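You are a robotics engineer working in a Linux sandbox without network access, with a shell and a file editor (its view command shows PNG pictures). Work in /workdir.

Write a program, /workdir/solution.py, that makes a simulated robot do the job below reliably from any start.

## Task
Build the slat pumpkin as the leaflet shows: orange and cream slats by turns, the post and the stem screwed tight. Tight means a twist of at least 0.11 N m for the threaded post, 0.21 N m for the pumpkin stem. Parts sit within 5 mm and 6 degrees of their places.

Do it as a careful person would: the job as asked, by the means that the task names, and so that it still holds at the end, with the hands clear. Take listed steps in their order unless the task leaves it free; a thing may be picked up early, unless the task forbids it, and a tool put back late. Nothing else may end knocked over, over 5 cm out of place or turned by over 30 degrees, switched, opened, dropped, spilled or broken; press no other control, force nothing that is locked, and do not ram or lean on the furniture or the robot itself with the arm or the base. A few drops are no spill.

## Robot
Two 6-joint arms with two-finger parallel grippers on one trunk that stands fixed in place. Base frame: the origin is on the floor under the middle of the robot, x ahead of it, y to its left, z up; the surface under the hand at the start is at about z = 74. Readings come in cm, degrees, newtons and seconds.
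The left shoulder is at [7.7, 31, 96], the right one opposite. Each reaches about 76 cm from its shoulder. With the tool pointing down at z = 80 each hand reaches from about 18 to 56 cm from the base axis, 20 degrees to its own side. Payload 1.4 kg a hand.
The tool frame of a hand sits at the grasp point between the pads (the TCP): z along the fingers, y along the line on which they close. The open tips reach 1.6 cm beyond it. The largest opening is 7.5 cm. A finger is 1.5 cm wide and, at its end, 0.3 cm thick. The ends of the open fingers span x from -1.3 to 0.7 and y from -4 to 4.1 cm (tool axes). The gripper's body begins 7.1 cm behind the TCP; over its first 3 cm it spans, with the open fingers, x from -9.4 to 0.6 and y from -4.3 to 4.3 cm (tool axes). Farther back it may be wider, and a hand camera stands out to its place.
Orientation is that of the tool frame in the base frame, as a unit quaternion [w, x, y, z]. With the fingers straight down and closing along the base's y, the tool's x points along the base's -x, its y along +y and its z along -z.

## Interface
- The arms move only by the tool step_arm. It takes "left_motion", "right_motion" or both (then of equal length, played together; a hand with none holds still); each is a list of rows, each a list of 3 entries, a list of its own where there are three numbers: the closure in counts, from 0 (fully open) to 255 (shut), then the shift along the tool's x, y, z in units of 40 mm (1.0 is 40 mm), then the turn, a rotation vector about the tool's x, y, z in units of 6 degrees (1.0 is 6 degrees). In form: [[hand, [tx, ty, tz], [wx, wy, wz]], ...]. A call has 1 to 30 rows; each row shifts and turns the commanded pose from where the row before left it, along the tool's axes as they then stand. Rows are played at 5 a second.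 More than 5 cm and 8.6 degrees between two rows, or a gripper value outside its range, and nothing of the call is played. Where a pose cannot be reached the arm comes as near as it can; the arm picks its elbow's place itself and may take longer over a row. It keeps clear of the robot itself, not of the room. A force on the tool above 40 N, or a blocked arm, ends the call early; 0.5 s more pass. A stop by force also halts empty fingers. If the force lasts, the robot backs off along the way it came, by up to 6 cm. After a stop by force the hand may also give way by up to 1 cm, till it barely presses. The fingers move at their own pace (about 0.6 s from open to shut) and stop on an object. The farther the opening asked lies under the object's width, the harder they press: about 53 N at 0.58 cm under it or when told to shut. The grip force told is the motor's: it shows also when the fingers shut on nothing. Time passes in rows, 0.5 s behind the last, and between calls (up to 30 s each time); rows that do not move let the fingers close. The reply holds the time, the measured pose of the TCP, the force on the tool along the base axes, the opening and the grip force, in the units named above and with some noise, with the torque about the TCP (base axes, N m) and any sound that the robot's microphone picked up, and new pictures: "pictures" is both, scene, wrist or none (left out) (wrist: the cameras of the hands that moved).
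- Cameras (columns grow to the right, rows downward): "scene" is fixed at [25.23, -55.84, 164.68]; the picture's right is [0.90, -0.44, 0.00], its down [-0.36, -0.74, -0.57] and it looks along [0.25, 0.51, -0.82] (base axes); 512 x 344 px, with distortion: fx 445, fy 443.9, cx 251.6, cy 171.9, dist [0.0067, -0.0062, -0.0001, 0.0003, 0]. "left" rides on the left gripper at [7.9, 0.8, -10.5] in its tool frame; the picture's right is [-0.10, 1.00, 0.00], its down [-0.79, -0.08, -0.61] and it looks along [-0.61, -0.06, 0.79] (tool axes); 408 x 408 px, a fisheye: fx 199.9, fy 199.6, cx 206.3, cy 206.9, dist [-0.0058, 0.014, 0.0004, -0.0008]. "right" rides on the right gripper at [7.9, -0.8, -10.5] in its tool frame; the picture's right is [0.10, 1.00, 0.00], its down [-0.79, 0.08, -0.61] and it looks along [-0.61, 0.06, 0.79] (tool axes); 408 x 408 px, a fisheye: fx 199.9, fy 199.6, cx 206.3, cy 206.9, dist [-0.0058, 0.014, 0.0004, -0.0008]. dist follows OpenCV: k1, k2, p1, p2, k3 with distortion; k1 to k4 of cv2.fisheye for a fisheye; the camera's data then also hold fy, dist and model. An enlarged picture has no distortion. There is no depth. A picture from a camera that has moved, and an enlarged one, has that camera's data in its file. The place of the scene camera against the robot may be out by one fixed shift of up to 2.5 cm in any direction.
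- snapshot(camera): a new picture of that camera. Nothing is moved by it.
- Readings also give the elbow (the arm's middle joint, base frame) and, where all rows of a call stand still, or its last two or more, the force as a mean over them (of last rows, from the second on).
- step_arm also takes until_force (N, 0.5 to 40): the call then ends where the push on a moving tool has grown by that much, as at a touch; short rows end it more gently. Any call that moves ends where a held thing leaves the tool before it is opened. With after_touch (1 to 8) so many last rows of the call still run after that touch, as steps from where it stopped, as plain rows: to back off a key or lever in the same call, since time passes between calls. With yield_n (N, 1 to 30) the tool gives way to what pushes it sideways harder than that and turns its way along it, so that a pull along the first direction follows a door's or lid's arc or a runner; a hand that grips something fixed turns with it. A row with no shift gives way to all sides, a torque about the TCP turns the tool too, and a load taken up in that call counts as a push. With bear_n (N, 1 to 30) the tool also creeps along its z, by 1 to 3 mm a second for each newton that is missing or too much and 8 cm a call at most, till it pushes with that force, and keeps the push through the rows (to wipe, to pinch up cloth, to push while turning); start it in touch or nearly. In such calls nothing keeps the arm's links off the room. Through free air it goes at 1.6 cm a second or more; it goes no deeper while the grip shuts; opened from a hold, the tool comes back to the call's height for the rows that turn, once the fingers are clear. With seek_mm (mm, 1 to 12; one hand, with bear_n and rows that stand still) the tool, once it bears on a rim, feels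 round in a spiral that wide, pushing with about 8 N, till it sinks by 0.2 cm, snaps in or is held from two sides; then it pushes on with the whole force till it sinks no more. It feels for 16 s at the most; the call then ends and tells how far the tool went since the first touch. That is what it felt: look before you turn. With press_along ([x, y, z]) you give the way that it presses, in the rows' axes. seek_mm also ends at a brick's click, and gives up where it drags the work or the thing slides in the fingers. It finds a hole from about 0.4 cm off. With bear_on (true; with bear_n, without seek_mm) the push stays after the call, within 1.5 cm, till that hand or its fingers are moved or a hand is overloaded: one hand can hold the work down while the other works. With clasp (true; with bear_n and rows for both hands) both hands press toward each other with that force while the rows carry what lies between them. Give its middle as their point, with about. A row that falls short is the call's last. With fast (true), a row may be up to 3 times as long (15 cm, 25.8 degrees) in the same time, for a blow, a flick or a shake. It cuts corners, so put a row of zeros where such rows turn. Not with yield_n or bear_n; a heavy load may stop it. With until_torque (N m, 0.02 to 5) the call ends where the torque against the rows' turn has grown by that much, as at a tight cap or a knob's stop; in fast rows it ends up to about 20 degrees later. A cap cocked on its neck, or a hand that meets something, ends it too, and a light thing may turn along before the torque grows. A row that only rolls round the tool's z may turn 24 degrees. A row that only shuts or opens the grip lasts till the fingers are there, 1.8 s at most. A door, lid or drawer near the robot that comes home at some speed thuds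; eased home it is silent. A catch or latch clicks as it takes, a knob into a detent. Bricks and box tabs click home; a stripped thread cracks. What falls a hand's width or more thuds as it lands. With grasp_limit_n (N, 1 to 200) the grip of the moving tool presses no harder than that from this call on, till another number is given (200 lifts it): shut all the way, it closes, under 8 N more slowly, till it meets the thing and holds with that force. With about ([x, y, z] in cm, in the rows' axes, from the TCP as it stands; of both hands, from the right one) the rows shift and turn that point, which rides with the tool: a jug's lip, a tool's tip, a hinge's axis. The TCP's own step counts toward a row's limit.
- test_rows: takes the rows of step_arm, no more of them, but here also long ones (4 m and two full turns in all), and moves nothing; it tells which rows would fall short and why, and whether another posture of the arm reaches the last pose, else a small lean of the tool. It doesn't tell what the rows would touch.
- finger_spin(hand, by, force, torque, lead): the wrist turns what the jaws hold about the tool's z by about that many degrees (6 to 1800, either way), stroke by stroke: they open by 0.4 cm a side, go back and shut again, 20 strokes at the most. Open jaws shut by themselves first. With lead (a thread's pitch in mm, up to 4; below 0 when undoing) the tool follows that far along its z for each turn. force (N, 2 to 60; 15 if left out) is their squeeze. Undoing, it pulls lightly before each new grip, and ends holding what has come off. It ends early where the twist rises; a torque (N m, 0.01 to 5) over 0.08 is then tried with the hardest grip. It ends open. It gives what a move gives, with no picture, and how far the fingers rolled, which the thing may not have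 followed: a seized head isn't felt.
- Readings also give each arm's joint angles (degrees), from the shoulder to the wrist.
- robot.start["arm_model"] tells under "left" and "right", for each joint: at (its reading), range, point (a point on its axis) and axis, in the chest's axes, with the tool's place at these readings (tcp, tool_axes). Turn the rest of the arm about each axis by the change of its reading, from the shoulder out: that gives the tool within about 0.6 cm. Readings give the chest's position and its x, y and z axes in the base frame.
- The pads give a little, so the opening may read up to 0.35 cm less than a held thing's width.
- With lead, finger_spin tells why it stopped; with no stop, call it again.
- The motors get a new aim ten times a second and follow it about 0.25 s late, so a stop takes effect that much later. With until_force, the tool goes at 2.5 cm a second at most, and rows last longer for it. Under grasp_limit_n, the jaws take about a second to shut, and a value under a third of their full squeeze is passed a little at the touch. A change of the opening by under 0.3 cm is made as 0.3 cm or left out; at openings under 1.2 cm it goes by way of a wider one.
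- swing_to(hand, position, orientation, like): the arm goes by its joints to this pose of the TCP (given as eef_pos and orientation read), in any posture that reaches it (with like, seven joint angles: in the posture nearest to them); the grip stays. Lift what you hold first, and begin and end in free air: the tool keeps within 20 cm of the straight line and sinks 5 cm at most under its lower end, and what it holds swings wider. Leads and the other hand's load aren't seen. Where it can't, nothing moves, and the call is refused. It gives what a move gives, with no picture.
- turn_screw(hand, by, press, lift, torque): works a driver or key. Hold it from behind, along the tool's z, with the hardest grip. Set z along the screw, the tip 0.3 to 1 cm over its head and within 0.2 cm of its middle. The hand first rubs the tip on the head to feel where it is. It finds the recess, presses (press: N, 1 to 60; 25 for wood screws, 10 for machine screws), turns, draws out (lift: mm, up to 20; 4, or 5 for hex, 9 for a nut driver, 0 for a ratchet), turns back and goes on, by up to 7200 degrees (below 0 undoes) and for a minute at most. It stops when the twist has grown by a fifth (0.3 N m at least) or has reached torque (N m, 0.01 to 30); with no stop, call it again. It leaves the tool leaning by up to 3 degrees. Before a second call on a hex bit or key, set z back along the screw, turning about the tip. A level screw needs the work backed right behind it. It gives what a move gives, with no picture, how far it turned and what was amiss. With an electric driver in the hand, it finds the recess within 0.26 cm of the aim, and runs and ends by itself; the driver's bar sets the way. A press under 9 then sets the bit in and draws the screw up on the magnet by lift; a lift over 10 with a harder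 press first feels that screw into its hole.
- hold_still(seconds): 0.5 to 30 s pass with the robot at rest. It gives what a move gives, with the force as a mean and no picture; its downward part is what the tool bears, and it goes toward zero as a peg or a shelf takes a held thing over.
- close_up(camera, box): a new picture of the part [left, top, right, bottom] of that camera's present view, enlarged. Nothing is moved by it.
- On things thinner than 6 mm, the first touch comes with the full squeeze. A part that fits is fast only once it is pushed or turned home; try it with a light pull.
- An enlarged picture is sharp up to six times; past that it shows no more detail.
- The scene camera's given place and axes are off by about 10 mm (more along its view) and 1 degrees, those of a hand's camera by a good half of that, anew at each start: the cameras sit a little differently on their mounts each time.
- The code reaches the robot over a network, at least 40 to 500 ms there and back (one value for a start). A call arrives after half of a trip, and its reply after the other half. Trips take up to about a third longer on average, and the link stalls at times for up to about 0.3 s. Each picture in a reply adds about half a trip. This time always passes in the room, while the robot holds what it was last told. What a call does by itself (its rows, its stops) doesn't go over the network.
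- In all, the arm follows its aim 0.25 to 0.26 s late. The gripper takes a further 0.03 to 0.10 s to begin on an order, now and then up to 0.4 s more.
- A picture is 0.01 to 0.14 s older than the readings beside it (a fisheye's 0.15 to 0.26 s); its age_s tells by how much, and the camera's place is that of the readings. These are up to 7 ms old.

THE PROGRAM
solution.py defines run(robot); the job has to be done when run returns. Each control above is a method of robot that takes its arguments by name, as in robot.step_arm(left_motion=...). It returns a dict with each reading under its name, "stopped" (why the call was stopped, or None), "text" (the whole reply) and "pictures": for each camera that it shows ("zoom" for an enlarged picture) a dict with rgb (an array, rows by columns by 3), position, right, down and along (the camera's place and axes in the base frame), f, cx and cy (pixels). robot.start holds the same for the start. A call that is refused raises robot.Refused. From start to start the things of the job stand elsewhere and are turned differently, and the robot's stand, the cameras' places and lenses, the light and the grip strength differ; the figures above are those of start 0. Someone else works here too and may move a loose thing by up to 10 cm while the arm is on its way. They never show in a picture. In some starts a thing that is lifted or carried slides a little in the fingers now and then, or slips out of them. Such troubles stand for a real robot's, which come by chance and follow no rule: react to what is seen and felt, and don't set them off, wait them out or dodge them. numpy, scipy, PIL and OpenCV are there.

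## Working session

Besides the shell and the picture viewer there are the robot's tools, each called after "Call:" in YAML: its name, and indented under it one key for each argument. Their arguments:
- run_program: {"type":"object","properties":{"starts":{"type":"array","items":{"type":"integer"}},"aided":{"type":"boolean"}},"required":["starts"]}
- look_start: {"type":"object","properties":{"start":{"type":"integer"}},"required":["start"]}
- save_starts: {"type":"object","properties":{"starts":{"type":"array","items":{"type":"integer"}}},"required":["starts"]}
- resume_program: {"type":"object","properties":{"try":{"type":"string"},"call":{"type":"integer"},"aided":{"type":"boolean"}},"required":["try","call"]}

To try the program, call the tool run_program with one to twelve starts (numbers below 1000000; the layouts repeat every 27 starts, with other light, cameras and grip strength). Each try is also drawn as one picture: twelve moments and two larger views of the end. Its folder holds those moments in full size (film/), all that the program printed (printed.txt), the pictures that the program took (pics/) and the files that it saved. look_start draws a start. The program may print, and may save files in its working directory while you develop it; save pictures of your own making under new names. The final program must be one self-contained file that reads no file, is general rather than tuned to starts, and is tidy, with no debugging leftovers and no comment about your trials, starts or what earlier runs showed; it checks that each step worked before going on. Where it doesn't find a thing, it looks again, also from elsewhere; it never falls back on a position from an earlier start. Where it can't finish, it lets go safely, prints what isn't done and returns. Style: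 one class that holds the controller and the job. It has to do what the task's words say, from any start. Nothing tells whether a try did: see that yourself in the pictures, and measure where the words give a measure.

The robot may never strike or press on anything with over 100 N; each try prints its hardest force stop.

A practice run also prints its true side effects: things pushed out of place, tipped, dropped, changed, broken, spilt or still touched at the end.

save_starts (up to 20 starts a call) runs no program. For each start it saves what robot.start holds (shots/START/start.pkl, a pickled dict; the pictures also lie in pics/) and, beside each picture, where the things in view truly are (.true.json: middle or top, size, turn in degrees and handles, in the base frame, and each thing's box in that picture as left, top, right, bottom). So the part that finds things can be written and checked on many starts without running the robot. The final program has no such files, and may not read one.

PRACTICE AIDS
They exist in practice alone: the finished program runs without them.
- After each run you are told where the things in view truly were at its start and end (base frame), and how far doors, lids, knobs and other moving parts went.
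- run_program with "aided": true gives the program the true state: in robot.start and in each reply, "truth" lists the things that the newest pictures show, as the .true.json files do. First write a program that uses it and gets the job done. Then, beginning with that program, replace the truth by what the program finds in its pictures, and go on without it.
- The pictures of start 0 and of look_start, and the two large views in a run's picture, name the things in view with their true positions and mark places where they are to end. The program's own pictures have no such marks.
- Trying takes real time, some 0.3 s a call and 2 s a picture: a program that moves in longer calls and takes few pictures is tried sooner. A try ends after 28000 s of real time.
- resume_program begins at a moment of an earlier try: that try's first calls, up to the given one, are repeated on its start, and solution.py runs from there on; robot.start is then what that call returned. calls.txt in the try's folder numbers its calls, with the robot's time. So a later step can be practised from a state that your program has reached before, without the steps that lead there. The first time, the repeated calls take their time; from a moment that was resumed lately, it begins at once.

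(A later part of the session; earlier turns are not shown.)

```bash
cd /workdir/dev; cat a_head.py
```

```text
"""Builds the slat pumpkin: disc, post, five orange slats, five cream slats, leaf cap, stem.

Lengths are in cm and angles in degrees. Poses are 4 x 4 matrices in the base frame.
"""
from itertools import product
from types import SimpleNamespace

import cv2
import numpy as np
from scipy.optimize import least_squares
from scipy.spatial.transform import Rotation

# The arms.
JOINTS = [0, 1, 3, 4, 5, 6]                                 # the real ones among the seven readings
FRICTION = np.array([0.27, 0.8, 0.65, 0.65, 0.66, 0.45])    # how far a moving joint trails its aim
STIFFNESS = np.array([1.4, 1.4, 1.4, 0.175, 0.175, 0.175])  # N m for a degree between aim and motor
SLACK = np.array([0.16, 0.07, 0.02, 0.02, 0.06, 0.05])      # how far a link trails its motor
WRIST_FOLD = 105.0                                          # both wrist bends together; then the hand meets the forearm
FINGER_END = (0.68, 0.16, 1.58)                             # tool x, y beyond the pad, z
FINGER_HULL = [(x, y, z) for z, back, thick in ((1.7, -1.3, 0.4), (-7.0, -5.0, 2.2))
               for x in (back, 0.75) for y in (0.0, thick)]
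CAMERA_PLACE = (7.92, 0.75, -10.46)                         # on the left hand; the right is mirrored
UP = np.array([0.0, 0.0, 1.0])

# The kit.
TABLE, TABLE_END = 74.0, 75.0                               # its height, and the x at which the leaflet stands
DISC_TOP = 76.4
DISC_RADIUS = 7.4
SLOT_INNER, SLOT_OUTER, SLOT_WIDTH = 2.38, 5.02, 0.64
POST_RADIUS, POST_LENGTH, STUD_RADIUS = 0.95, 13.0, 0.4
LOWER_STUD, UPPER_STUD = 1.2, 2.3                           # how far they stand out of the disc and the post
STUD_TIP = POST_LENGTH + UPPER_STUD
RACK_TOP, RACK_PITCH = 76.0, 4.1
SLAT_CORNERS = [                                            # from the disc's axis and top, without the tab
    (1.12, 0.0), (6.32, 0.0), (7.32, 0.55), (8.17, 1.55), (8.82, 3.1), (9.22, 4.9), (9.32, 6.5), (9.17, 8.3),
    (8.72, 9.7), (8.12, 10.8), (7.32, 11.7), (6.42, 12.3), (5.52, 12.55), (4.62, 12.45), (3.72, 12.1),
    (3.02, 11.6), (1.97, 11.6), (1.97, 12.5), (1.75, 12.8), (1.12, 12.8)]
TAB_CORNER = np.array([4.85, 0.0, -1.3])                    # the outer end of the tab's underside
CAP_RADIUS, CAP_HEIGHT, CAP_HOLLOW = 2.7, 2.2, 1.0
CAP_TOP = POST_LENGTH - CAP_HOLLOW + CAP_HEIGHT             # above the disc's top, once it sits
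LEAF_CORNERS = [(2.6, -0.6), (3.35, -1.45), (4.65, -1.6), (6.1, -0.8), (7.1, 0.0),
                (6.1, 0.8), (4.65, 1.6), (3.35, 1.45), (2.6, 0.6)]
STEM_PROFILE = [(1.5, 0.0), (1.5, 1.45), (1.3, 2.6), (1.3, 4.1), (1.42, 4.6), (1.22, 4.8)]

# The way of working.
WORK_SPOT = np.array([29.0, 0.0, DISC_TOP])                 # here both hands reach the work from straight above
SLAT_SPOT = np.array([30.0, 0.0, DISC_TOP])                 # here the wrists clear the chest at the near slots
NEAREST_RIM = 23.3                                          # the least x of the rim at a slot, for the wrist's sake
PECKS = [(0, 0), (0, 0), (0, 0), (0.15, 0), (-0.15, 0), (0, 0), (0, 0.13), (0, -0.13),
         (0.15, 0), (-0.15, 0), (0.28, 0), (-0.28, 0)]      # how far ahead of a stud and beside it to try
SLAT_GRIP, SLAT_PITCH = np.array([5.8, 0.0, 10.2]), 23.0    # where the fingers take a slat, and their lean
CAP_PLACES = [(62, -22), (62, -3), (56, -36), (62, 16), (46, -20), (46, 2)]    # the middles of the areas to search
STEM_PLACES = [(61, 9), (62, -8), (62, 26), (46, 8), (62, -26), (46, -12)]
HIGH = 99.0                                                 # a height at which a hand may cross the table
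CLEAR = 93.0                                                # a height above all that stands on the table


def turn(vector):
    """The rotation matrix of a rotation vector."""
    return cv2.Rodrigues(np.radians(np.asarray(vector, float)))[0]


def turn_vector(rotation):
    return np.degrees(Rotation.from_matrix(rotation[:3, :3]).as_rotvec())


def frame(place=(0, 0, 0), rotation=None):
    pose = np.eye(4)
    pose[:3, 3] = place
    if rotation is not None:
        pose[:3, :3] = rotation
    return pose


def upright(place, yaw=0.0):
    return frame(place, turn([0, 0, yaw]))


def tool_pose(place, yaw, pitch):
    """Fingers down, leaning forward by pitch, with the camera looking along the heading yaw."""
    return frame(place, turn([0, 0, yaw]) @ turn([0, -pitch, 0]) @ np.diag([-1.0, 1.0, -1.0]))


def pointing(end, yaw, pitch):
    """The same, with the place given for the fingers' ends."""
    return tool_pose(end, yaw, pitch) @ frame([-FINGER_END[0], 0, -FINGER_END[2]])


def inverse(pose):
    return frame(-pose[:3, :3].T @ pose[:3, 3], pose[:3, :3].T)


def carry(pose, points):
    return np.asarray(points, float) @ pose[:3, :3].T + pose[:3, 3]


def shifted(pose, shift):
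    return frame(pose[:3, 3] + shift, pose[:3, :3])


def turned(pose, vector, pivot):
    """The pose turned about a point; both are given in the base frame."""
    rotation = turn(vector)
    return frame(pivot + rotation @ (pose[:3, 3] - pivot), rotation @ pose[:3, :3])


def nudged(pose, step):
    """The pose after a small shift and turn along its own axes."""
    return pose @ frame(step[:3], turn(step[3:]))


def gap(pose, goal):
    """The shift and the turn that lead from one pose to another, along the base axes."""
    return np.r_[goal[:3, 3] - pose[:3, 3], turn_vector(goal[:3, :3] @ pose[:3, :3].T)]


def heading(vector):
    return np.degrees(np.arctan2(vector[1], vector[0]))


def looking(tool):
    """The heading along which the camera of a tool looks."""
    return heading(tool[:3, 2] - tool[:3, 0])


def outward(yaw):
    return np.array([np.cos(np.radians(yaw)), np.sin(np.radians(yaw)), 0.0])


def wrap(angle, period=360.0):
    return (angle + period / 2) % period - period / 2


def length(vector):
    return float(np.linalg.norm(vector))


def circle(middle, radius, count=16):
    return np.asarray(middle, float) + radius * np.array([outward(a) for a in np.arange(count) * 360 / count])


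def tool_at(arm, angles, jacobian=False):
    """Forward kinematics; on request also the tool's motion for a degree of each joint."""
    rotation, shift, axes, points = np.eye(3), np.zeros(3), [], []
    for axis, point, change in zip(arm.axes, arm.points, angles - arm.rest):
        axes.append(rotation @ axis)
        points.append(rotation @ point + shift)
        rotation = rotation @ turn(axis * change)
        shift = points[-1] - rotation @ point
    pose = frame(shift, rotation) @ arm.rest_pose
    if not jacobian:
        return pose
    axes = np.array(axes)
    return pose, np.vstack([np.radians(np.cross(axes, pose[:3, 3] - np.array(points))).T, axes.T])


def angles_for(arm, goal, near):
    """Inverse kinematics; None where the pose is out of the arm's reach."""
    angles = np.array(near, float)
    for _ in range(40):
        pose, jacobian = tool_at(arm, angles, True)
        miss = gap(pose, goal)
        if np.abs(miss).max() < 1e-3:
            return angles
        step = np.linalg.solve(jacobian.T @ jacobian + 1e-4 * np.eye(6), jacobian.T @ miss)
        angles += step * min(1.0, 20 / np.abs(step).max())
        angles[2] = max(angles[2], 14.0)
    return None


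def droop(arm, angles):
    """How far the hand's weight bends the two wrist joints past their motors."""
    pose, jacobian = tool_at(arm, angles, True)
    lever = pose[:3, :3] @ [-3.9, 0.0, -12.0]
    sinking = -(np.degrees(jacobian[2]) + np.cross(jacobian[3:].T, lever)[:, 2])
    torque = 0.12 * sinking
    return np.array([0, 0, 0, 0.43, 0, 0]) * torque + np.array([0, 0, 0, 0.25, 0.16, 0]) * np.tanh(torque / 0.1)


def make_view(picture, pose=None):
    """A picture with its lens and the pose of its camera."""
    if pose is None:
        axes = np.array([picture['right'], picture['down'], picture['along']], float).T
        pose = frame(picture['position'], Rotation.from_matrix(axes).as_matrix())
    rgb = np.asarray(picture['rgb'], np.float32)
    return SimpleNamespace(
        rgb=rgb, hidden=np.zeros(rgb.shape[:2], np.uint8), pose=pose, model=picture.get('model'),
        focal=np.array([picture['f'], picture.get('fy', picture['f'])], float),
        centre=np.array([picture['cx'], picture['cy']], float),
        bend=np.array(picture.get('dist', [0, 0, 0, 0]), float))


def project(view, points):
    local = (np.asarray(points, float) - view.pose[:3, 3]) @ view.pose[:3, :3]
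    k = view.bend
    if view.model == 'fisheye':
        aside = np.hypot(local[..., :1], local[..., 1:2]) + 1e-9
        angle = np.arctan2(aside, local[..., 2:])
        a = angle ** 2
        flat = local[..., :2] / aside * angle * (1 + a * (k[0] + a * (k[1] + a * (k[2] + a * k[3]))))
    else:
        flat = local[..., :2] / np.maximum(local[..., 2:], 1e-3)
        a = np.minimum((flat ** 2).sum(-1, keepdims=True), 2.0)
        flat = flat * (1 + a * (k[0] + a * k[1]))
    return flat * view.focal + view.centre


def in_picture(view, pixels, margin=2):
    height, width = view.rgb.shape[:2]
    inside = ((pixels >= margin) & (pixels <= [width - 1 - margin, height - 1 - margin])).all(-1)
    if view.model == 'fisheye':
        inside &= np.linalg.norm(pixels - view.centre, axis=-1) < 1.08 * view.focal[0]
    return inside


def sample(image, pixels):
    flat = pixels.reshape(-1, 2).astype(np.float32)
    padded = np.vstack([flat, np.zeros((-len(flat) % 1024, 2), np.float32)]).reshape(-1, 1024, 2)
    values = cv2.remap(image, padded[..., 0], padded[..., 1], cv2.INTER_LINEAR, borderMode=cv2.BORDER_REPLICATE)
    return values.reshape((-1,) + image.shape[2:])[:len(flat)].reshape(pixels.shape[:-1] + image.shape[2:])


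def level_grid(middle, half, step):
    """A square of points on a level plane, x along the rows and y along the columns."""
    marks = np.arange(-round(half / step), round(half / step) + 1) * step
    x, y = np.meshgrid(marks, marks, indexing='ij')
    return np.asarray(middle, float) + np.stack([x, y, 0 * x], -1)


def slot_pattern(yaw, step, scale):
    grid = level_grid([0, 0, 0], 6.0, step) / scale
    radius = np.hypot(grid[..., 0], grid[..., 1])
    off = np.radians(wrap(np.degrees(np.arctan2(grid[..., 1], grid[..., 0])) - yaw, 36))
    along, across = radius * np.cos(off), np.abs(radius * np.sin(off))
    slots = (along > SLOT_INNER) & (along < SLOT_OUTER) & (across < SLOT_WIDTH / 2 + 0.03)
    slots = cv2.GaussianBlur(slots.astype(np.float32), (0, 0), 0.12 / step)
    face = (radius > 1.2) & (radius < 5.9)
    return ((slots - slots[face].mean()) * face).astype(np.float32)


def find_slots(view, middle, half, step=0.12):
    """Searches a level square for the disc's ten dark slots. Gives a score and the disc's pose."""
    grid = level_grid(middle, half + 6.0, step)
    pixels = project(view, grid)
    grey = sample(view.rgb.mean(-1), pixels)
    kernel = cv2.getStructuringElement(cv2.MORPH_ELLIPSE, (int(1.4 / step) | 1,) * 2)
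    dark = np.clip(1 - (grey + 3) / (cv2.morphologyEx(grey, cv2.MORPH_CLOSE, kernel) + 3), 0, 0.6)
    dark = (dark * in_picture(view, pixels)).astype(np.float32)
    best, eye = (-1.0, None), view.pose[:3, 3]
    for scale in (0.93, 1.0, 1.07):
        for yaw in np.arange(0.0, 36.0, 3.0):
            pattern = slot_pattern(yaw, step, scale)
            match = cv2.matchTemplate(dark, pattern, cv2.TM_CCORR) / np.maximum(pattern, 0).sum()
            row, column = np.unravel_index(match.argmax(), match.shape)
            if match[row, column] > best[0]:
                place = grid[row + len(pattern) // 2, column + len(pattern) // 2]
                best = float(match[row, column]), upright(eye + (place - eye) / scale, yaw)
    return best


def solid(rings, spacing=0.45):
    """The edges of a solid, given as level rings of corners that run counter-clockwise, from the bottom up.

    There is a row for each point on the edges, with its place, the way along the edge and the
    normals of the two faces that meet there.
    """
    rings = np.array(rings, float)
    sides, rises = np.roll(rings, -1, 1) - rings, rings[1:] - rings[:-1]
    walls = np.cross(sides[:-1], rises)
    walls /= np.linalg.norm(walls, axis=2, keepdims=True)
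    faces = np.concatenate([0 * rings[:1] - UP, walls, 0 * rings[:1] + UP])
    rows = []

    def edge(start, span, first, second):
        count = max(1, round(length(span) / spacing))
        rows.extend([start + span * (k + 0.5) / count, span / length(span), first, second] for k in range(count))

    for level, corner in np.ndindex(rings.shape[:2]):
        edge(rings[level, corner], sides[level, corner], faces[level, corner], faces[level + 1, corner])
        if level < len(walls):
            edge(rings[level, corner], rises[level, corner], walls[level, corner], walls[level, corner - 1])
    return np.array(rows)


def prism(corners, low, high, spacing=0.45):
    return solid([[(x, y, z) for x, y in corners] for z in (low, high)], spacing)


def rod(profile, sides=24, spacing=0.45):
    """The edges of a turned part, from its radius at each height."""
    return solid([circle([0, 0, z], radius, sides) for radius, z in profile], spacing)


def moved_edges(pose, edges):
    edges = edges @ pose[:3, :3].T
    edges[:, 0] += pose[:3, 3]
    return edges


def cut(edges, low=-np.inf, high=np.inf, front=np.inf):
    """The edges between two heights that lie behind the x given as front."""
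    x, _, z = edges[:, 0].T
    return edges[(z > low) & (z < high) & (x < front)]


def creases(edges):
    """These edges, made to count whenever they are in view and not only when they lie on the outline."""
    edges = edges.copy()
    edges[:, 2], edges[:, 3] = UP, -UP
    return edges


def slat_edges(spacing):
    return moved_edges(frame(rotation=turn([90, 0, 0])), prism(SLAT_CORNERS, -0.3, 0.3, spacing))


def in_slots(edges, slots):
    """Copies of these edges, turned about the disc's axis to each of these slots."""
    return np.vstack([edges[:0]] + [moved_edges(upright([0, 0, 0], 36 * slot), edges) for slot in slots])


def slot_edges(slots):
    """The rims of these slots of the disc, in the form that prism gives."""
    rims = [([along, side * SLOT_WIDTH / 2, 0], side * np.array([0, 1, 0]))
            for along in np.linspace(SLOT_INNER + 0.25, SLOT_OUTER - 0.25, 7) for side in (1, -1)]
    rims += [([along, across, 0], side * np.array([1, 0, 0]))
             for across in (-0.13, 0.0, 0.13) for along, side in ((SLOT_INNER, -1), (SLOT_OUTER, 1))]
    return in_slots(np.array([[point, np.cross(way, UP), UP + 0.01 * way, -UP] for point, way in rims]), slots)


def on_outline(edges, eye):
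    """Which points of the edges lie on the thing's outline, seen from eye (in the thing's frame)."""
    rays = eye[..., None, :] - edges[:, 0]
    return (rays * edges[:, 2]).sum(-1) * (rays * edges[:, 3]).sum(-1) < 0


def tints(view):
    """Brightness, red against blue and green against both, on a scale that the light does not change."""
    red, green, blue = np.moveaxis(np.log(view.rgb + 14), -1, 0)
    return np.dstack([(red + green + blue) / 3, 1.2 * (red - blue), 2.0 * green - red - blue])
< truncated lines 341-346 >
...ct(view, points[local > 0.5])
    if len(pixels) > 2:
        hull = cv2.convexHull(np.round(np.clip(pixels, -5000, 5000)).astype(np.int32))
        cv2.fillConvexPoly(view.hidden, hull, 1)
        cv2.polylines(view.hidden, [hull], True, 1, 5)


def in_sight(view, pixels, margin=3):
    columns, rows = np.moveaxis(np.clip(np.round(pixels), 0, np.array(view.hidden.shape[::-1]) - 1).astype(int), -1, 0)
    return in_picture(view, pixels, margin) & (view.hidden[rows, columns] == 0)


def outline_scores(view, edges, poses, blur, even=False, contrasts=(0.2,)):
    """For each pose, how well the thing's outline lies on edges of the picture (0 to 1).

    With even, the ends of a thing that stands upright in the picture count as much as its long sides.
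    An edge counts in full once it is clearly stronger than each of the contrasts.
    """
    poses = np.asarray(poses)
    scale = view.focal[0] / np.median(np.linalg.norm(poses[:, :3, 3] - view.pose[:3, 3], axis=1))
    sigma = max(0.8, blur * scale)
    smooth = cv2.GaussianBlur(tints(view), (0, 0), sigma) * sigma * 2.5
    slopes = [np.gradient(smooth, axis=axis) for axis in (1, 0)]
    scores = []
    for part in np.array_split(poses, 1 + len(poses) * len(edges) // 400000):
        eyes = np.einsum('mi,mij->mj', view.pose[:3, 3] - part[:, :3, 3], part[:, :3, :3])
        which, edge = np.nonzero(on_outline(edges, eyes))
        points, tangents = np.einsum('nij,nkj->kni', part[which, :3, :3], edges[edge, :2])
        points += part[which, :3, 3]
        pixels = project(view, points)
        along = (project(view, points + 0.01 * tangents) - pixels) * 100 / scale
        size = np.linalg.norm(along, axis=1) + 1e-9
        x, y = (along / size[:, None]).T[:, :, None]
        right, down = (sample(slope, pixels) for slope in slopes)
        step = np.linalg.norm(y * right - x * down, axis=1) - 1.5 * np.linalg.norm(x * right + y * down, axis=1)
        step, seen, shares = np.tanh(np.maximum(step, 0)[:, None] / contrasts).mean(1), in_sight(view, pixels), []
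        for weight in (size * x[:, 0] ** 4, size * y[:, 0] ** 4) if even else (size,):
            hits, total, whole = (np.bincount(which, weight * value, len(part)) for value in (seen * step, seen, 1))
            shares.append(hits / np.maximum(total, 0.35 * whole + 1e-9))
        scores.append(np.mean(shares, 0))
    return np.concatenate(scores)


def poses_about(pose, x=0.0, y=0.0, yaw=0.0, step=0.2, yaw_step=3.0):
    """Poses up to so far from this one along its own x and y and about its own z."""
    def marks(reach, step):
        return np.arange(-round(reach / step), round(reach / step) + 1) * step
    poses = np.array([pose @ upright([0, 0, 0], angle) for angle in marks(yaw, yaw_step)])
    shifts = np.array([[a, b, 0] for a in marks(x, step) for b in marks(y, step)]) @ pose[:3, :3].T
    poses = np.repeat(poses[None], len(shifts), 0)
    poses[:, :, :3, 3] += shifts[:, None]
    return poses.reshape(-1, 4, 4)


def trace_edges(view, image, points, normals, tangents, reach):
    """Finds the nearest step in the image beside each point of an outline.

    A grey image has to grow brighter along the normal; in a colour image any step counts.
    Gives the pixels found, the outline's normals in the picture and the steps' heights.
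    """
    pixels = project(view, points)
    along = project(view, points + 0.01 * tangents) - pixels
    along /= np.linalg.norm(along, axis=1, keepdims=True) + 1e-12
    across = np.c_[-along[:, 1], along[:, 0]]
    across *= np.where(((project(view, points + 0.01 * normals) - pixels) * across).sum(1) < 0, -1, 1)[:, None]
    marks = np.arange(-reach - 1, reach + 1.01, 0.5)
    spots = (pixels[:, None, None] + marks[None, :, None, None] * across[:, None, None]
             + np.array([-1.0, 0.0, 1.0])[None, None, :, None] * along[:, None, None])
    profile = sample(image, spots).mean(2)
    steps = profile[:, 2:] - profile[:, :-2]
    if steps.ndim == 3:
        steps = np.linalg.norm(steps, axis=2)
    marks = marks[1:-1]
    peak = np.clip((steps * np.exp(-0.5 * (marks / (1.2 * reach)) ** 2)).argmax(1), 1, len(marks) - 2)
    before, height, after = (steps[np.arange(len(peak)), peak + k] for k in (-1, 0, 1))
    offset = marks[peak] + 0.5 * np.clip(0.5 * (before - after) / np.minimum(before - 2 * height + after, -1e-6), -1, 1)
    return pixels + offset[:, None] * across, across, np.maximum(height, 0)


def fit_outline(view, edges, guess, spread, reaches=(0.3, 0.2, 0.12, 0.12), pivot=(0, 0, 0), dark=False):
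    """Fits a thing's pose to the edges in a picture.

    spread tells how far the pose may be from the guess, as a shift along and a turn about the
    thing's own axes at the pivot; dark, that the thing is darker than what lies around it. Gives
    the pose, the share of its outline that lies on an edge and the doubt left in each of the six ways.
    """
    spread, back = np.asarray(spread, float), frame(-np.asarray(pivot, float))
    guess, edges = guess @ frame(pivot), moved_edges(back, edges)
    image = cv2.GaussianBlur(view.rgb.mean(-1) if dark else view.rgb, (0, 0), 0.7)
    change, share, information = np.zeros(6), 0.0, np.zeros((6, 6))
    for reach in reaches:
        pose = nudged(guess, change)
        outline = edges[on_outline(edges, carry(inverse(pose), view.pose[:3, 3]))]
        outline = outline[in_sight(view, project(view, carry(pose, outline[:, 0])), 5)]
        if len(outline) < 8:
            return pose @ back, 0.0, spread
        points, placed = outline[:, 0], carry(pose, outline[:, 0])
        reach = max(2, round(reach * view.focal[0] / np.median(np.linalg.norm(placed - view.pose[:3, 3], axis=1))))
        normals, tangents = (outline[:, 2] + outline[:, 3]) @ pose[:3, :3].T, outline[:, 1] @ pose[:3, :3].T
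        found, across, height = trace_edges(view, image, placed, normals, tangents, reach)
        trust = np.clip(height / (np.percentile(height, 60 if dark else 40) + 1e-6), 0, 1) ** 2

        def misses(step):
            return ((project(view, carry(nudged(guess, step), points)) - found) * across).sum(1)

        for _ in range(4):
            miss = misses(change)
            jacobian = np.array([(misses(change + 1e-3 * e) - miss) / 1e-3 for e in np.eye(6)]).T
            weight = trust / (1 + (miss / max(0.5, reach / 4)) ** 2)
            information = jacobian.T @ (jacobian * weight[:, None]) + np.diag(spread ** -2)
            change = change - np.linalg.solve(information, jacobian.T @ (weight * miss) + change / spread ** 2)
        share = float(((np.abs(misses(change)) < max(1.0, reach / 4)) & (trust > 0.05)).mean())
    return nudged(guess, change) @ back, share, np.sqrt(np.diag(np.linalg.inv(information)))


def finger_ends(view):
    """The pixels of the two open fingers' ends in an enlarged picture, or None."""
    grey = cv2.GaussianBlur(view.rgb.mean(-1), (0, 0), 0.8)[:200]
    grey = cv2.resize(grey, None, fx=4, fy=4, interpolation=cv2.INTER_CUBIC)
    ends = []
    for start in (0, grey.shape[1] // 2):
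        half = grey[:, start:start + grey.shape[1] // 2]
        finger, ground = np.percentile(half[-80:], 5), np.median(half[:half.shape[0] // 2])
        if ground < 1.25 * finger:
            return None
        _, labels, stats, _ = cv2.connectedComponentsWithStats((half < (finger + ground) / 2).astype(np.uint8))
        rows, columns = np.nonzero(labels == 1 + stats[1:, cv2.CC_STAT_AREA].argmax())
        end = rows < rows.min() + 12
        if rows.min() == 0 or np.ptp(columns[end]) > 80:
            return None
        ends.append([(start + columns[end].mean() + 0.5) / 4 - 0.5, (rows.min() + 0.5) / 4 - 0.5])
    return np.array(ends)


SLAT_EDGES = slat_edges(0.6)
HORN_CORNERS = [(1.12, -0.3), (1.75, -0.3), (1.75, 0.3), (1.12, 0.3)]
HELD_SLAT_EDGES = np.vstack([                               # its foot, its horn's top and its shoulder
    cut(prism(HORN_CORNERS, 0, 12.8, 0.03), high=0.6, front=1.3),
    creases(cut(prism(HORN_CORNERS, 0, 12.8, 0.04), low=12.79)),
    [edge for edge in cut(slat_edges(0.04), low=12.0) if edge[0, 0] > 3 and abs(edge[1, 1]) > 0.9]])
DISC_EDGES = rod([(DISC_RADIUS, TABLE - DISC_TOP), (DISC_RADIUS, -0.2)], 48, 1.0)
POST_EDGES = np.vstack([rod([(POST_RADIUS, 0), (POST_RADIUS, POST_LENGTH)]),
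                        rod([(STUD_RADIUS, POST_LENGTH), (STUD_RADIUS, POST_LENGTH + UPPER_STUD)])])
POST_RIM_EDGES = creases(cut(POST_EDGES, POST_LENGTH - 0.01, POST_LENGTH + 0.01, front=-0.45))
STEM_EDGES = moved_edges(upright([0, 0, 0], 22.5), rod(STEM_PROFILE, 8, 0.3))
CAP_EDGES = np.vstack([rod([(CAP_RADIUS, 0), (CAP_RADIUS, CAP_HEIGHT - 0.1), (CAP_RADIUS - 0.1, CAP_HEIGHT)], 40)] + [
    prism(np.array(LEAF_CORNERS) * side, CAP_HEIGHT - 0.42, CAP_HEIGHT - 0.1) for side in (1, -1)])
STUD_EDGES = np.vstack([rod([(POST_RADIUS, POST_LENGTH - 0.1), (POST_RADIUS, POST_LENGTH)]),
                        rod([(STUD_RADIUS, POST_LENGTH), (STUD_RADIUS, STUD_TIP - 0.1), (0.3, STUD_TIP)], 16, 0.15)])
SHOULDER_EDGES = cut(SLAT_EDGES, 11.0)
CAP_SEAT = frame([0, 0, POST_LENGTH - CAP_HOLLOW])

# How a part is tracked in the hand: the edges that show there and the contrasts that they may have;
# the turns about its own axis that a grip may give it; what speaks against a slide ahead, one upward
# and a turn in the fingers, and against their opposites; how far a fit may move it from there.
SLAT = SimpleNamespace(
    in_hand=HELD_SLAT_EDGES, contrasts=(0.04, 0.5), twists=(0,),
    slide_costs=[(0.25, 0.1, 0.012), (-0.2, -0.04, -0.007)], spread=(0.15, 0.15, 0.2, 0.6, 1, 0.2))
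ROUND = dict(
    contrasts=(0.2,), slide_costs=[(0.15, 0.06, 0.012), (-0.15, -0.06, -0.012)], spread=(0.3, 0.3, 0.3, 1, 1, 4))

# Further, for the round parts: their edges and those that show before they are picked up; their
# tints against the table's, and points that show them (the first three at any turn); the turns in
# which they look different; the height at which they stand; the height of the grip, the fingers'
# opening for it and their width in it; how deep their bore begins; the height of their stud's tip
# over the disc; the height and width at which to lift the work once they are on.
POST = SimpleNamespace(
    name='post', in_hand=np.vstack([POST_EDGES, POST_RIM_EDGES]), twists=(0,), **ROUND,
    edges=POST_EDGES, shown=np.vstack([cut(POST_EDGES, 3.2), POST_RIM_EDGES]),
    tint=(-0.1, 0.66, 0.13), probes=[(0, 0, 5), (0, 0, 8), (0, 0, 11)], turns=[0],
    level=TABLE + 0.6, grip=12.7, opening=4.5, width=1.8, mouth=0.0, stud=LOWER_STUD,
    handle=(POST_LENGTH + 0.4, 0.75))
CAP = SimpleNamespace(
    name='cap', in_hand=CAP_EDGES, twists=(0, -5, 5, -10, 10), **ROUND, edges=CAP_EDGES, shown=CAP_EDGES,
    tint=(-0.4, 0.14, 0.68), turns=range(0, 180, 6),
    probes=[*circle([0, 0, CAP_HEIGHT], 1.7, 3), *[(x, 0, CAP_HEIGHT - 0.1) for x in (-5.5, -4.7, -4, 4, 4.7, 5.5)]],
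    level=TABLE, grip=2.2, opening=7.5, width=5.25, mouth=CAP_HOLLOW, stud=STUD_TIP, handle=(CAP_TOP + 0.15, 0.75))
STEM = SimpleNamespace(
    name='stem', in_hand=STEM_EDGES, twists=(0, -11.25, 11.25, 22.5), **ROUND, edges=STEM_EDGES, shown=STEM_EDGES,
    tint=(-0.72, 0.29, -0.04), probes=[(0, 0, 1), (0, 0, 2.5), (0, 0, 4)], turns=[0, 15, 30],
    level=TABLE, grip=3.9, opening=5.0, width=2.5, mouth=0.0, stud=STUD_TIP, handle=(CAP_TOP + 2.5, 2.6))


def locate(view, part, middle, half, least):
    """Searches a square of the table for a standing part, by its tint and then by its outline.

    Gives its pose, or None where the outline scores less than least.
    """
    def likeness(points):
        pixels = project(view, points)
        match = np.exp(-0.5 * (((sample(image, pixels) - table - part.tint) / [0.5, 0.22, 0.22]) ** 2).sum(-1))
        return (match * in_sight(view, pixels)).mean(1)

    places = level_grid([middle[0], middle[1], part.level], half, min(0.3, half / 10)).reshape(-1, 3)
    image = cv2.GaussianBlur(tints(view), (0, 0), 1.0)
    around = project(view, level_grid([middle[0], middle[1], TABLE], half + 8, 0.5).reshape(-1, 3))
    around = sample(image, around[in_sight(view, around)])
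    if len(around) < 30:
        return None
    table = np.median(around[around[:, 1] <= np.median(around[:, 1])], axis=0)
    alike = likeness(places[:, None] + part.probes[:3]) * (places[:, 0] < TABLE_END)
    likely = np.argsort(-alike)[:12000 // len(part.turns)]
    poses = np.array([upright(place, yaw) for place in places[likely[alike[likely] > 0.2]] for yaw in part.turns])
    if not len(poses):
        return None
    weights = likeness(np.array([carry(pose, part.probes) for pose in poses])) ** 0.4
    best = np.argsort(-weights * outline_scores(view, part.shown, poses, 0.13, even=True))[:8]
    poses, shares, _ = zip(*[fit_outline(view, part.shown, pose, [0.5, 0.5, 0.2, 0.4, 0.4, 6]) for pose in poses[best]])
    scores = outline_scores(view, part.shown, poses, 0.1, even=True)
    index = (scores * weights[best]).argmax()
    return poses[index] if shares[index] > 0.45 and scores[index] > least else None


def track_held(views, hand, part, held):
    """Measures how a part that hangs upright has slid and turned between the pads, from an earlier pose held.

    The views show it against different grounds. Gives its pose in the tool's frame.
    """
    def scores(poses, blur):
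        return np.mean([outline_scores(view, part.in_hand, poses, blur, True, part.contrasts) for view in views], 0)

    tcp, across = hand[:3, 3], hand[:3, 1]
    ahead = np.cross(across, UP) / length(across[:2])
    upward = np.cross(ahead, across)
    slides = np.array(np.meshgrid(np.arange(-0.9, 0.76, 0.15), np.arange(-3.0, 0.71, 0.1), np.arange(-20.0, 11)))
    slides = slides.reshape(3, -1).T
    leaning = {lean: turned(hand @ held, lean * across, tcp) for lean in set(slides[:, 2])}
    poses = np.array([shifted(leaning[lean], x * ahead + z * upward) for x, z, lean in slides])
    costs = (slides[:, None] * part.slide_costs).max(1).sum(1)
    fits = []
    for index, twist, view in product(np.argsort(costs - scores(poses, 0.08))[:4], part.twists, views):
        pose, share, _ = fit_outline(view, part.in_hand, poses[index] @ upright([0, 0, 0], twist), part.spread,
                                     (0.25, 0.15, 0.1, 0.08), pivot=carry(inverse(poses[index]), tcp))
        fits.append((pose, share, costs[index]))
    poses, shares, costs = zip(*fits)
    best = (scores(poses, 0.05) - costs).argmax()
    return inverse(hand) @ poses[best] if shares[best] > 0.4 else held


def slat_redness(view, pose):
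    """Tells orange from cream, by the narrow faces along the slat's top."""
    pixels = project(view, carry(pose, [[x, 0, z] for x, z in SLAT_CORNERS[10:]]))
    return float(np.median(sample(tints(view), pixels)[:, 1]))


def cut_short(reply):
    return bool(reply['stopped']) or 'out of reach' in reply['text']


def closure_for(width):
    return int(round(np.clip(255 * (1 - width / 7.5), 0, 255)))
```

```bash
cd /workdir/dev; cat z_dev.py; cat o.sh rv.sh mk.sh fin.sh e23.py e29.py; ls /workdir
```

```text
import sys, pickle, os, traceback, time
np.set_printoptions(precision=2, suppress=True, linewidth=170)
def fix_top(b):
    if 'top' not in b.__dict__: b.top=CAP if b.cap_set else POST if b.post_set else None
    elif b.top is not None: b.top={'post':POST,'cap':CAP,'stem':STEM}[b.top.name]
class Dev(PumpkinBuilder):
    def __init__(self, robot, state=None):
        self.log=[]; self.truth={}; self.out=open('out.txt','w',buffering=1); self.ncall=0
        if state:
            if isinstance(state,tuple): self.__dict__.update(pickle.loads(pickle.load(open(f'/workdir/runs/{state[0]}/states.pkl','rb'))[state[1]]))
            else: self.__dict__.update(pickle.load(open(state,'rb')))
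            self.robot=robot
            if 'left_eef_pos' in robot.start: self.reading=robot.start
        else: super().__init__(robot)
        for k,v in dict(watch=None,next_slot=None,stem_place=None).items(): self.__dict__.setdefault(k,v)
        self.filled=set(self.filled); fix_top(self)
        for a in (self.left,self.right): a.lens.rgb=np.zeros((408,408,0)); a.lens.hidden=None; a.__dict__.setdefault('load',None); a.__dict__.setdefault('held',None)
        self.states={}
        self.note_truth(robot.start)
    def say(self,*a): print('[%d %.0f]'%(self.ncall,self.reading['time']),*a,file=self.out)
    def note_truth(self,r):
        if r.get('truth'):
            self.things=r['truth']
            for t in r['truth']: self.truth[t['name']]=t
    def call(self, control, **kw):
        r=super().call(control,**kw); self.ncall+=1; self.note_truth(r)
        e={k:v for k,v in r.items() if k!='pictures'}
        pics={c:dict(p,rgb=cv2.imencode('.png',p['rgb'])[1].tobytes()) for c,p in (r.get('pictures') or {}).items()}
        self.log.append(dict(n=self.ncall,control=control,kw=kw,reply=e,pics=pics,disc=self.disc,
            arms={a.name:dict(motors=a.motors.copy(),aim=a.aim.copy(),way=a.way.copy(),hand=self.hand(a),camera=self.camera(a),mount=a.mount) for a in (self.left,self.right)}))
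        for l in r['text'].split('\n'):
            k=l.split(':')[0]
            if not (k=='time' or k.startswith(('left_','right_','chest')) or 'joints allow' in l or 'cx and cy of its own' in l or l.startswith('truth') or not l.strip()): self.say('   >',l[:300])
        if control!='step_arm': self.keep()
        return r
    def play(self,*a,**k):
        r=super().play(*a,**k); self.keep()
        if self.watch:
            arm=a[0]; seat,held,pt,ref=self.watch; S=inverse(seat)@self.hand(arm)@held; tip=carry(held,pt)
            A=np.array([self.push_lead(arm,tip,seat[:3,k]) for k in range(3)]).T
            F=np.linalg.lstsq(A/FRICTION[:,None],(arm.aim-arm.motors)/FRICTION,rcond=None)[0]
            self.say('   .',carry(S,pt)-ref,turn_vector(S).round(1),'F',F.round(1))
        return r
    def insert_slat(self,arm,seat,side):
        self.watch=(seat,arm.held,TAB_CORNER,[4.85,0,0]); r=super().insert_slat(arm,seat,side); self.watch=None
        self.say('INSERT',side,r); return r
    def sight_held_slat(self,arm,earlier,held):
        super().sight_held_slat(arm,earlier,held); h=arm.held; D=inverse(held)@h; P=self.carried(arm); C=np.array([5.22,0,5.75]); tr=''
        ts=[t for t in getattr(self,'things',[]) if 'slat' in t['name']]
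        if ts: t=min(ts,key=lambda t:length(np.array(t['centre'])-carry(P,C))); tr=('T',carry(inverse(P),t['centre'])-C,t['tilt'],round(np.degrees(np.arccos(P[2,2]))))
        self.say('held',h is not held,'tab',carry(D,TAB_CORNER)-TAB_CORNER,turn_vector(D)[1].round(1),*tr); self.log[-1]['fit2']=(HELD_SLAT_EDGES,P); self.log[-1]['held0']=held; self.keep()
    def sight_slots(self,view,*a):
        p=super().sight_slots(view,*a); self.log[-1]['fit']=('slots',p); self.log[-1]['hidden']=np.packbits(view.hidden)
        self.say('disc',None if p is None else (p[:3,3],turn_vector(p))); return p
    def sight_top(self,view,*a):
        p=super().sight_top(view,*a); self.log[-1]['fit']=(moved_edges(CAP_SEAT,CAP_EDGES) if self.top is not POST else np.vstack([in_slots(SHOULDER_EDGES,self.filled),STUD_EDGES]),p); self.log[-1]['hidden']=np.packbits(view.hidden)
        self.say('top',None if p is None else (carry(p,[0,0,STUD_TIP]),turn_vector(p))); return p
    def sight_part(self,arm,part,pose,doubt):
        p=super().sight_part(arm,part,pose,doubt); self.log[-1]['fit']=(part.shown,p); self.say('part',part.name,None if p is None else (p[:3,3],turn_vector(p))); return p
    def twist(self,arm,place,press):
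        t=super().twist(arm,place,press); self.say('twist',press,np.array(t),self.disc[:2,3],'z',self.hand(arm)[2,3].round(2),self.width(arm)); return t
    def set_on_stud(self,arm,part,yaw):
        self.pk=True; super().set_on_stud(arm,part,yaw); self.pk=None; self.say('ONSTUD',part.name)
    def peck(self,arm,pose,rise,sink):
        super().peck(arm,pose,rise,sink)
        if getattr(self,'pk',None): self.say('peck',self.carried(arm)[:3,3],'aimed',(pose@arm.held)[:3,3])
    def sight_mating(self,arm,part):
        held=arm.held
        try: seat=super().sight_mating(arm,part)
        finally:
            P=self.carried(arm); D=inverse(held)@arm.held; self.say('held',part.name,arm.held is not held,D[:3,3],turn_vector(D)); self.log[-1]['fit2']=(part.in_hand,P); self.log[-1]['held0']=held
        tr=''
        t=[v for k,v in self.truth.items() if part.name in k]; q=self.truth.get('slotted disc')
        if t and q: tr=('T',np.array(t[0]['centre'][:2])-q['centre'][:2],t[0]['tilt'],t[0]['foot_top_z'][0])
        self.say('mate miss',P[:3,3]-seat,'mid',(carry(P,[0,0,part.edges[:,0,2].max()/2])-seat)[:2],'lean',np.degrees(P[:2,2]),*tr); return seat
    def grip_part(self,part,pose,arm,yaw,pitch):
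        h=super().grip_part(part,pose,arm,yaw,pitch); self.say('GRIP',part.name,arm.name,round(yaw),pitch,self.width(arm),h and carry(arm.held,[0,0,part.grip])); return h
    def drag_disc(self,arm):
        r=super().drag_disc(arm); self.say('DRAG',r,self.disc[:3,3]); return r
    def settle(self,arm,pose):
        a=self.hand(arm)[:3,3]-pose[:3,3]; super().settle(arm,pose); self.say('settle',a,self.hand(arm)[:3,3]-pose[:3,3],'pitch',round(np.degrees(np.arccos(-pose[2,2]))))
    def pull_cap(self,pose,arm,*a):
        self.say('PULL',pose[:3,3],round(heading(pose[:3,0])),arm.name,*[np.round(np.asarray(x,float),1) for x in a]); super().pull_cap(pose,arm,*a)
    def find_work(self):
        self.say('FINDWORK',self.disc[:3,3]); super().find_work(); self.say('FOUND',self.disc[:3,3])
    def move_work(self,arm):
        self.say('MOVE',arm.name,self.disc[:2,3],round(heading(self.disc[:3,0])),'by',round(self.turn_needed())); super().move_work(arm); self.say('MOVED',self.disc[:2,3],round(heading(self.disc[:3,0])))
    def sight_disc(self,arm,doubt):
        p=super().sight_disc(arm,doubt); self.log[-1]['fit']=('slots',p); self.say('sd',arm.name,None if p is None else p[:3,3]); return p
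    def pick_slat(self,slat,aside):
        h=super().pick_slat(slat,aside); self.say('PICKED',slat.arm.name,slat.colour,round(slat.redness,2),slat.pose[:3,3],self.width(slat.arm),h and carry(slat.arm.held,SLAT_GRIP)); return h
    def set_slat(self,arm,slot):
        self.say('SLOT',slot,arm.name,round(heading(self.slot_pose(slot)[:3,0]))); self.keep(); super().set_slat(arm,slot)
    def light(self):
        d={k:v for k,v in self.__dict__.items() if k not in('robot','log','out','states','things')}
        if self.top is not None: d['top']=SimpleNamespace(name=self.top.name)
        d['reading']={k:v for k,v in self.reading.items() if k!='pictures'}
        return pickle.dumps(d)
    def keep(self): self.states[self.ncall]=self.light()
    def show(self,arm,tag=''):
        H=self.hand(arm); r=self.reading; n=arm.name
        self.say(tag,n,'p',H[:3,3],'q-aim',arm.motors-arm.aim,'F',r[n+'_force'],'M',r[n+'_moment'],'w',r[n+'_width'],r[n+'_finger_force'])
    def tell(self,*names,cam='scene'):
        self.call('snapshot',camera=cam)
        for t in self.things:
            if any(n in t['name'] for n in names): self.say('   T',t['name'],t['centre'],t['yaw'],t['tilt'],t['foot_top_z'],{k:v for k,v in t.items() if k not in('name','centre','yaw','tilt','foot_top_z','size','box')})
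    def checkpoint(self,tag):
        self.keep(); open(f'state_{tag}.pkl','wb').write(self.light()); self.say('CHECKPOINT',tag,'call',self.ncall)
    def finish(self): pickle.dump(self.log,open('log.pkl','wb')); pickle.dump(self.states,open('states.pkl','wb'))
def devrun(robot,f,state=None):
    d=Dev(robot,state)
    try: f(d)
    except Exception: d.say(traceback.format_exc()); print('EXC',traceback.format_exc()[-300:])
    finally: d.finish()
#!/bin/bash
cat /workdir/runs/$1*/out.txt | grep -v 'taken\|True$' | sed 's/\] \[/][/g; s/  */ /g; s/\[ /[/g; s/ \]/]/g; s/array//g; s/np.float64//g' | cut -c1-${2:-200}
#!/bin/bash
for d in /workdir/runs/$1_start*; do r=$(basename $d); echo "== $r fails $(./o.sh $r | grep -c 'INSERT .* False') pecks $(./o.sh $r | grep -c ' peck ') last twists: $(./o.sh $r | grep 'twist\|STEP' | grep -B1 'STEP the orange' | head -1 | cut -d' ' -f4-7) / $(./o.sh $r | grep 'twist' | tail -1 | cut -d' ' -f4-7) n $(./o.sh $r | grep -c twist)"; ./o.sh $r 130 | grep 'FINDWORK\| > \|None\|DRAG False\|GRIP.*False\|PICKED.*False' ; ./o.sh $r 200 | grep 'held True tab' | sed 's/.*tab //' | tr -d '[]' | awk '{if ($3<-0.8||$4<-7||$4>5) {printf "slid(%s %s %s) ", $1,$3,$4; n++}} END {if (n) print ""}'; done
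#!/bin/bash
cd /workdir/dev; cat [a-y]_*.py z_dev.py "$@" > ../solution.py; cat [a-y]_*.py > sol.py; python3 -m py_compile ../solution.py
#!/bin/bash
cd /workdir/dev; (cat [a-y]_*.py; printf '\n\ndef run(robot):\n    PumpkinBuilder(robot).build()\n') > final.py; cp final.py ../solution.py; python3 -m py_compile ../solution.py; awk 'length>120' final.py
def job(d,first=0):
    for name,step in d.steps()[first:]:
        d.say('STEP',name); d.keep(); step()
        if d.robot.start.get('truth'): d.tell('disc','post')
    d.let_go(d.busy); print('done')
def run(robot): devrun(robot,job)
def job(d):
    d.place_disc(); d.say('STEP cap')
    d.stem_place = d.find(STEM, STEM_PLACES)[:3, 3]
    arm = d.fetch(CAP, CAP_PLACES); d.show(arm); print('ok')
def run(robot): devrun(robot,job)
__pycache__
dev
dev_bak_031
dev_bak_033
dev_bak_038
dev_bak_040
dev_bak_043
dev_bak_045
m1.png
m2.png
m_031_start16.png
m_031_start3.png
mont.py
pics
runs
shots
solution.py
start0
```

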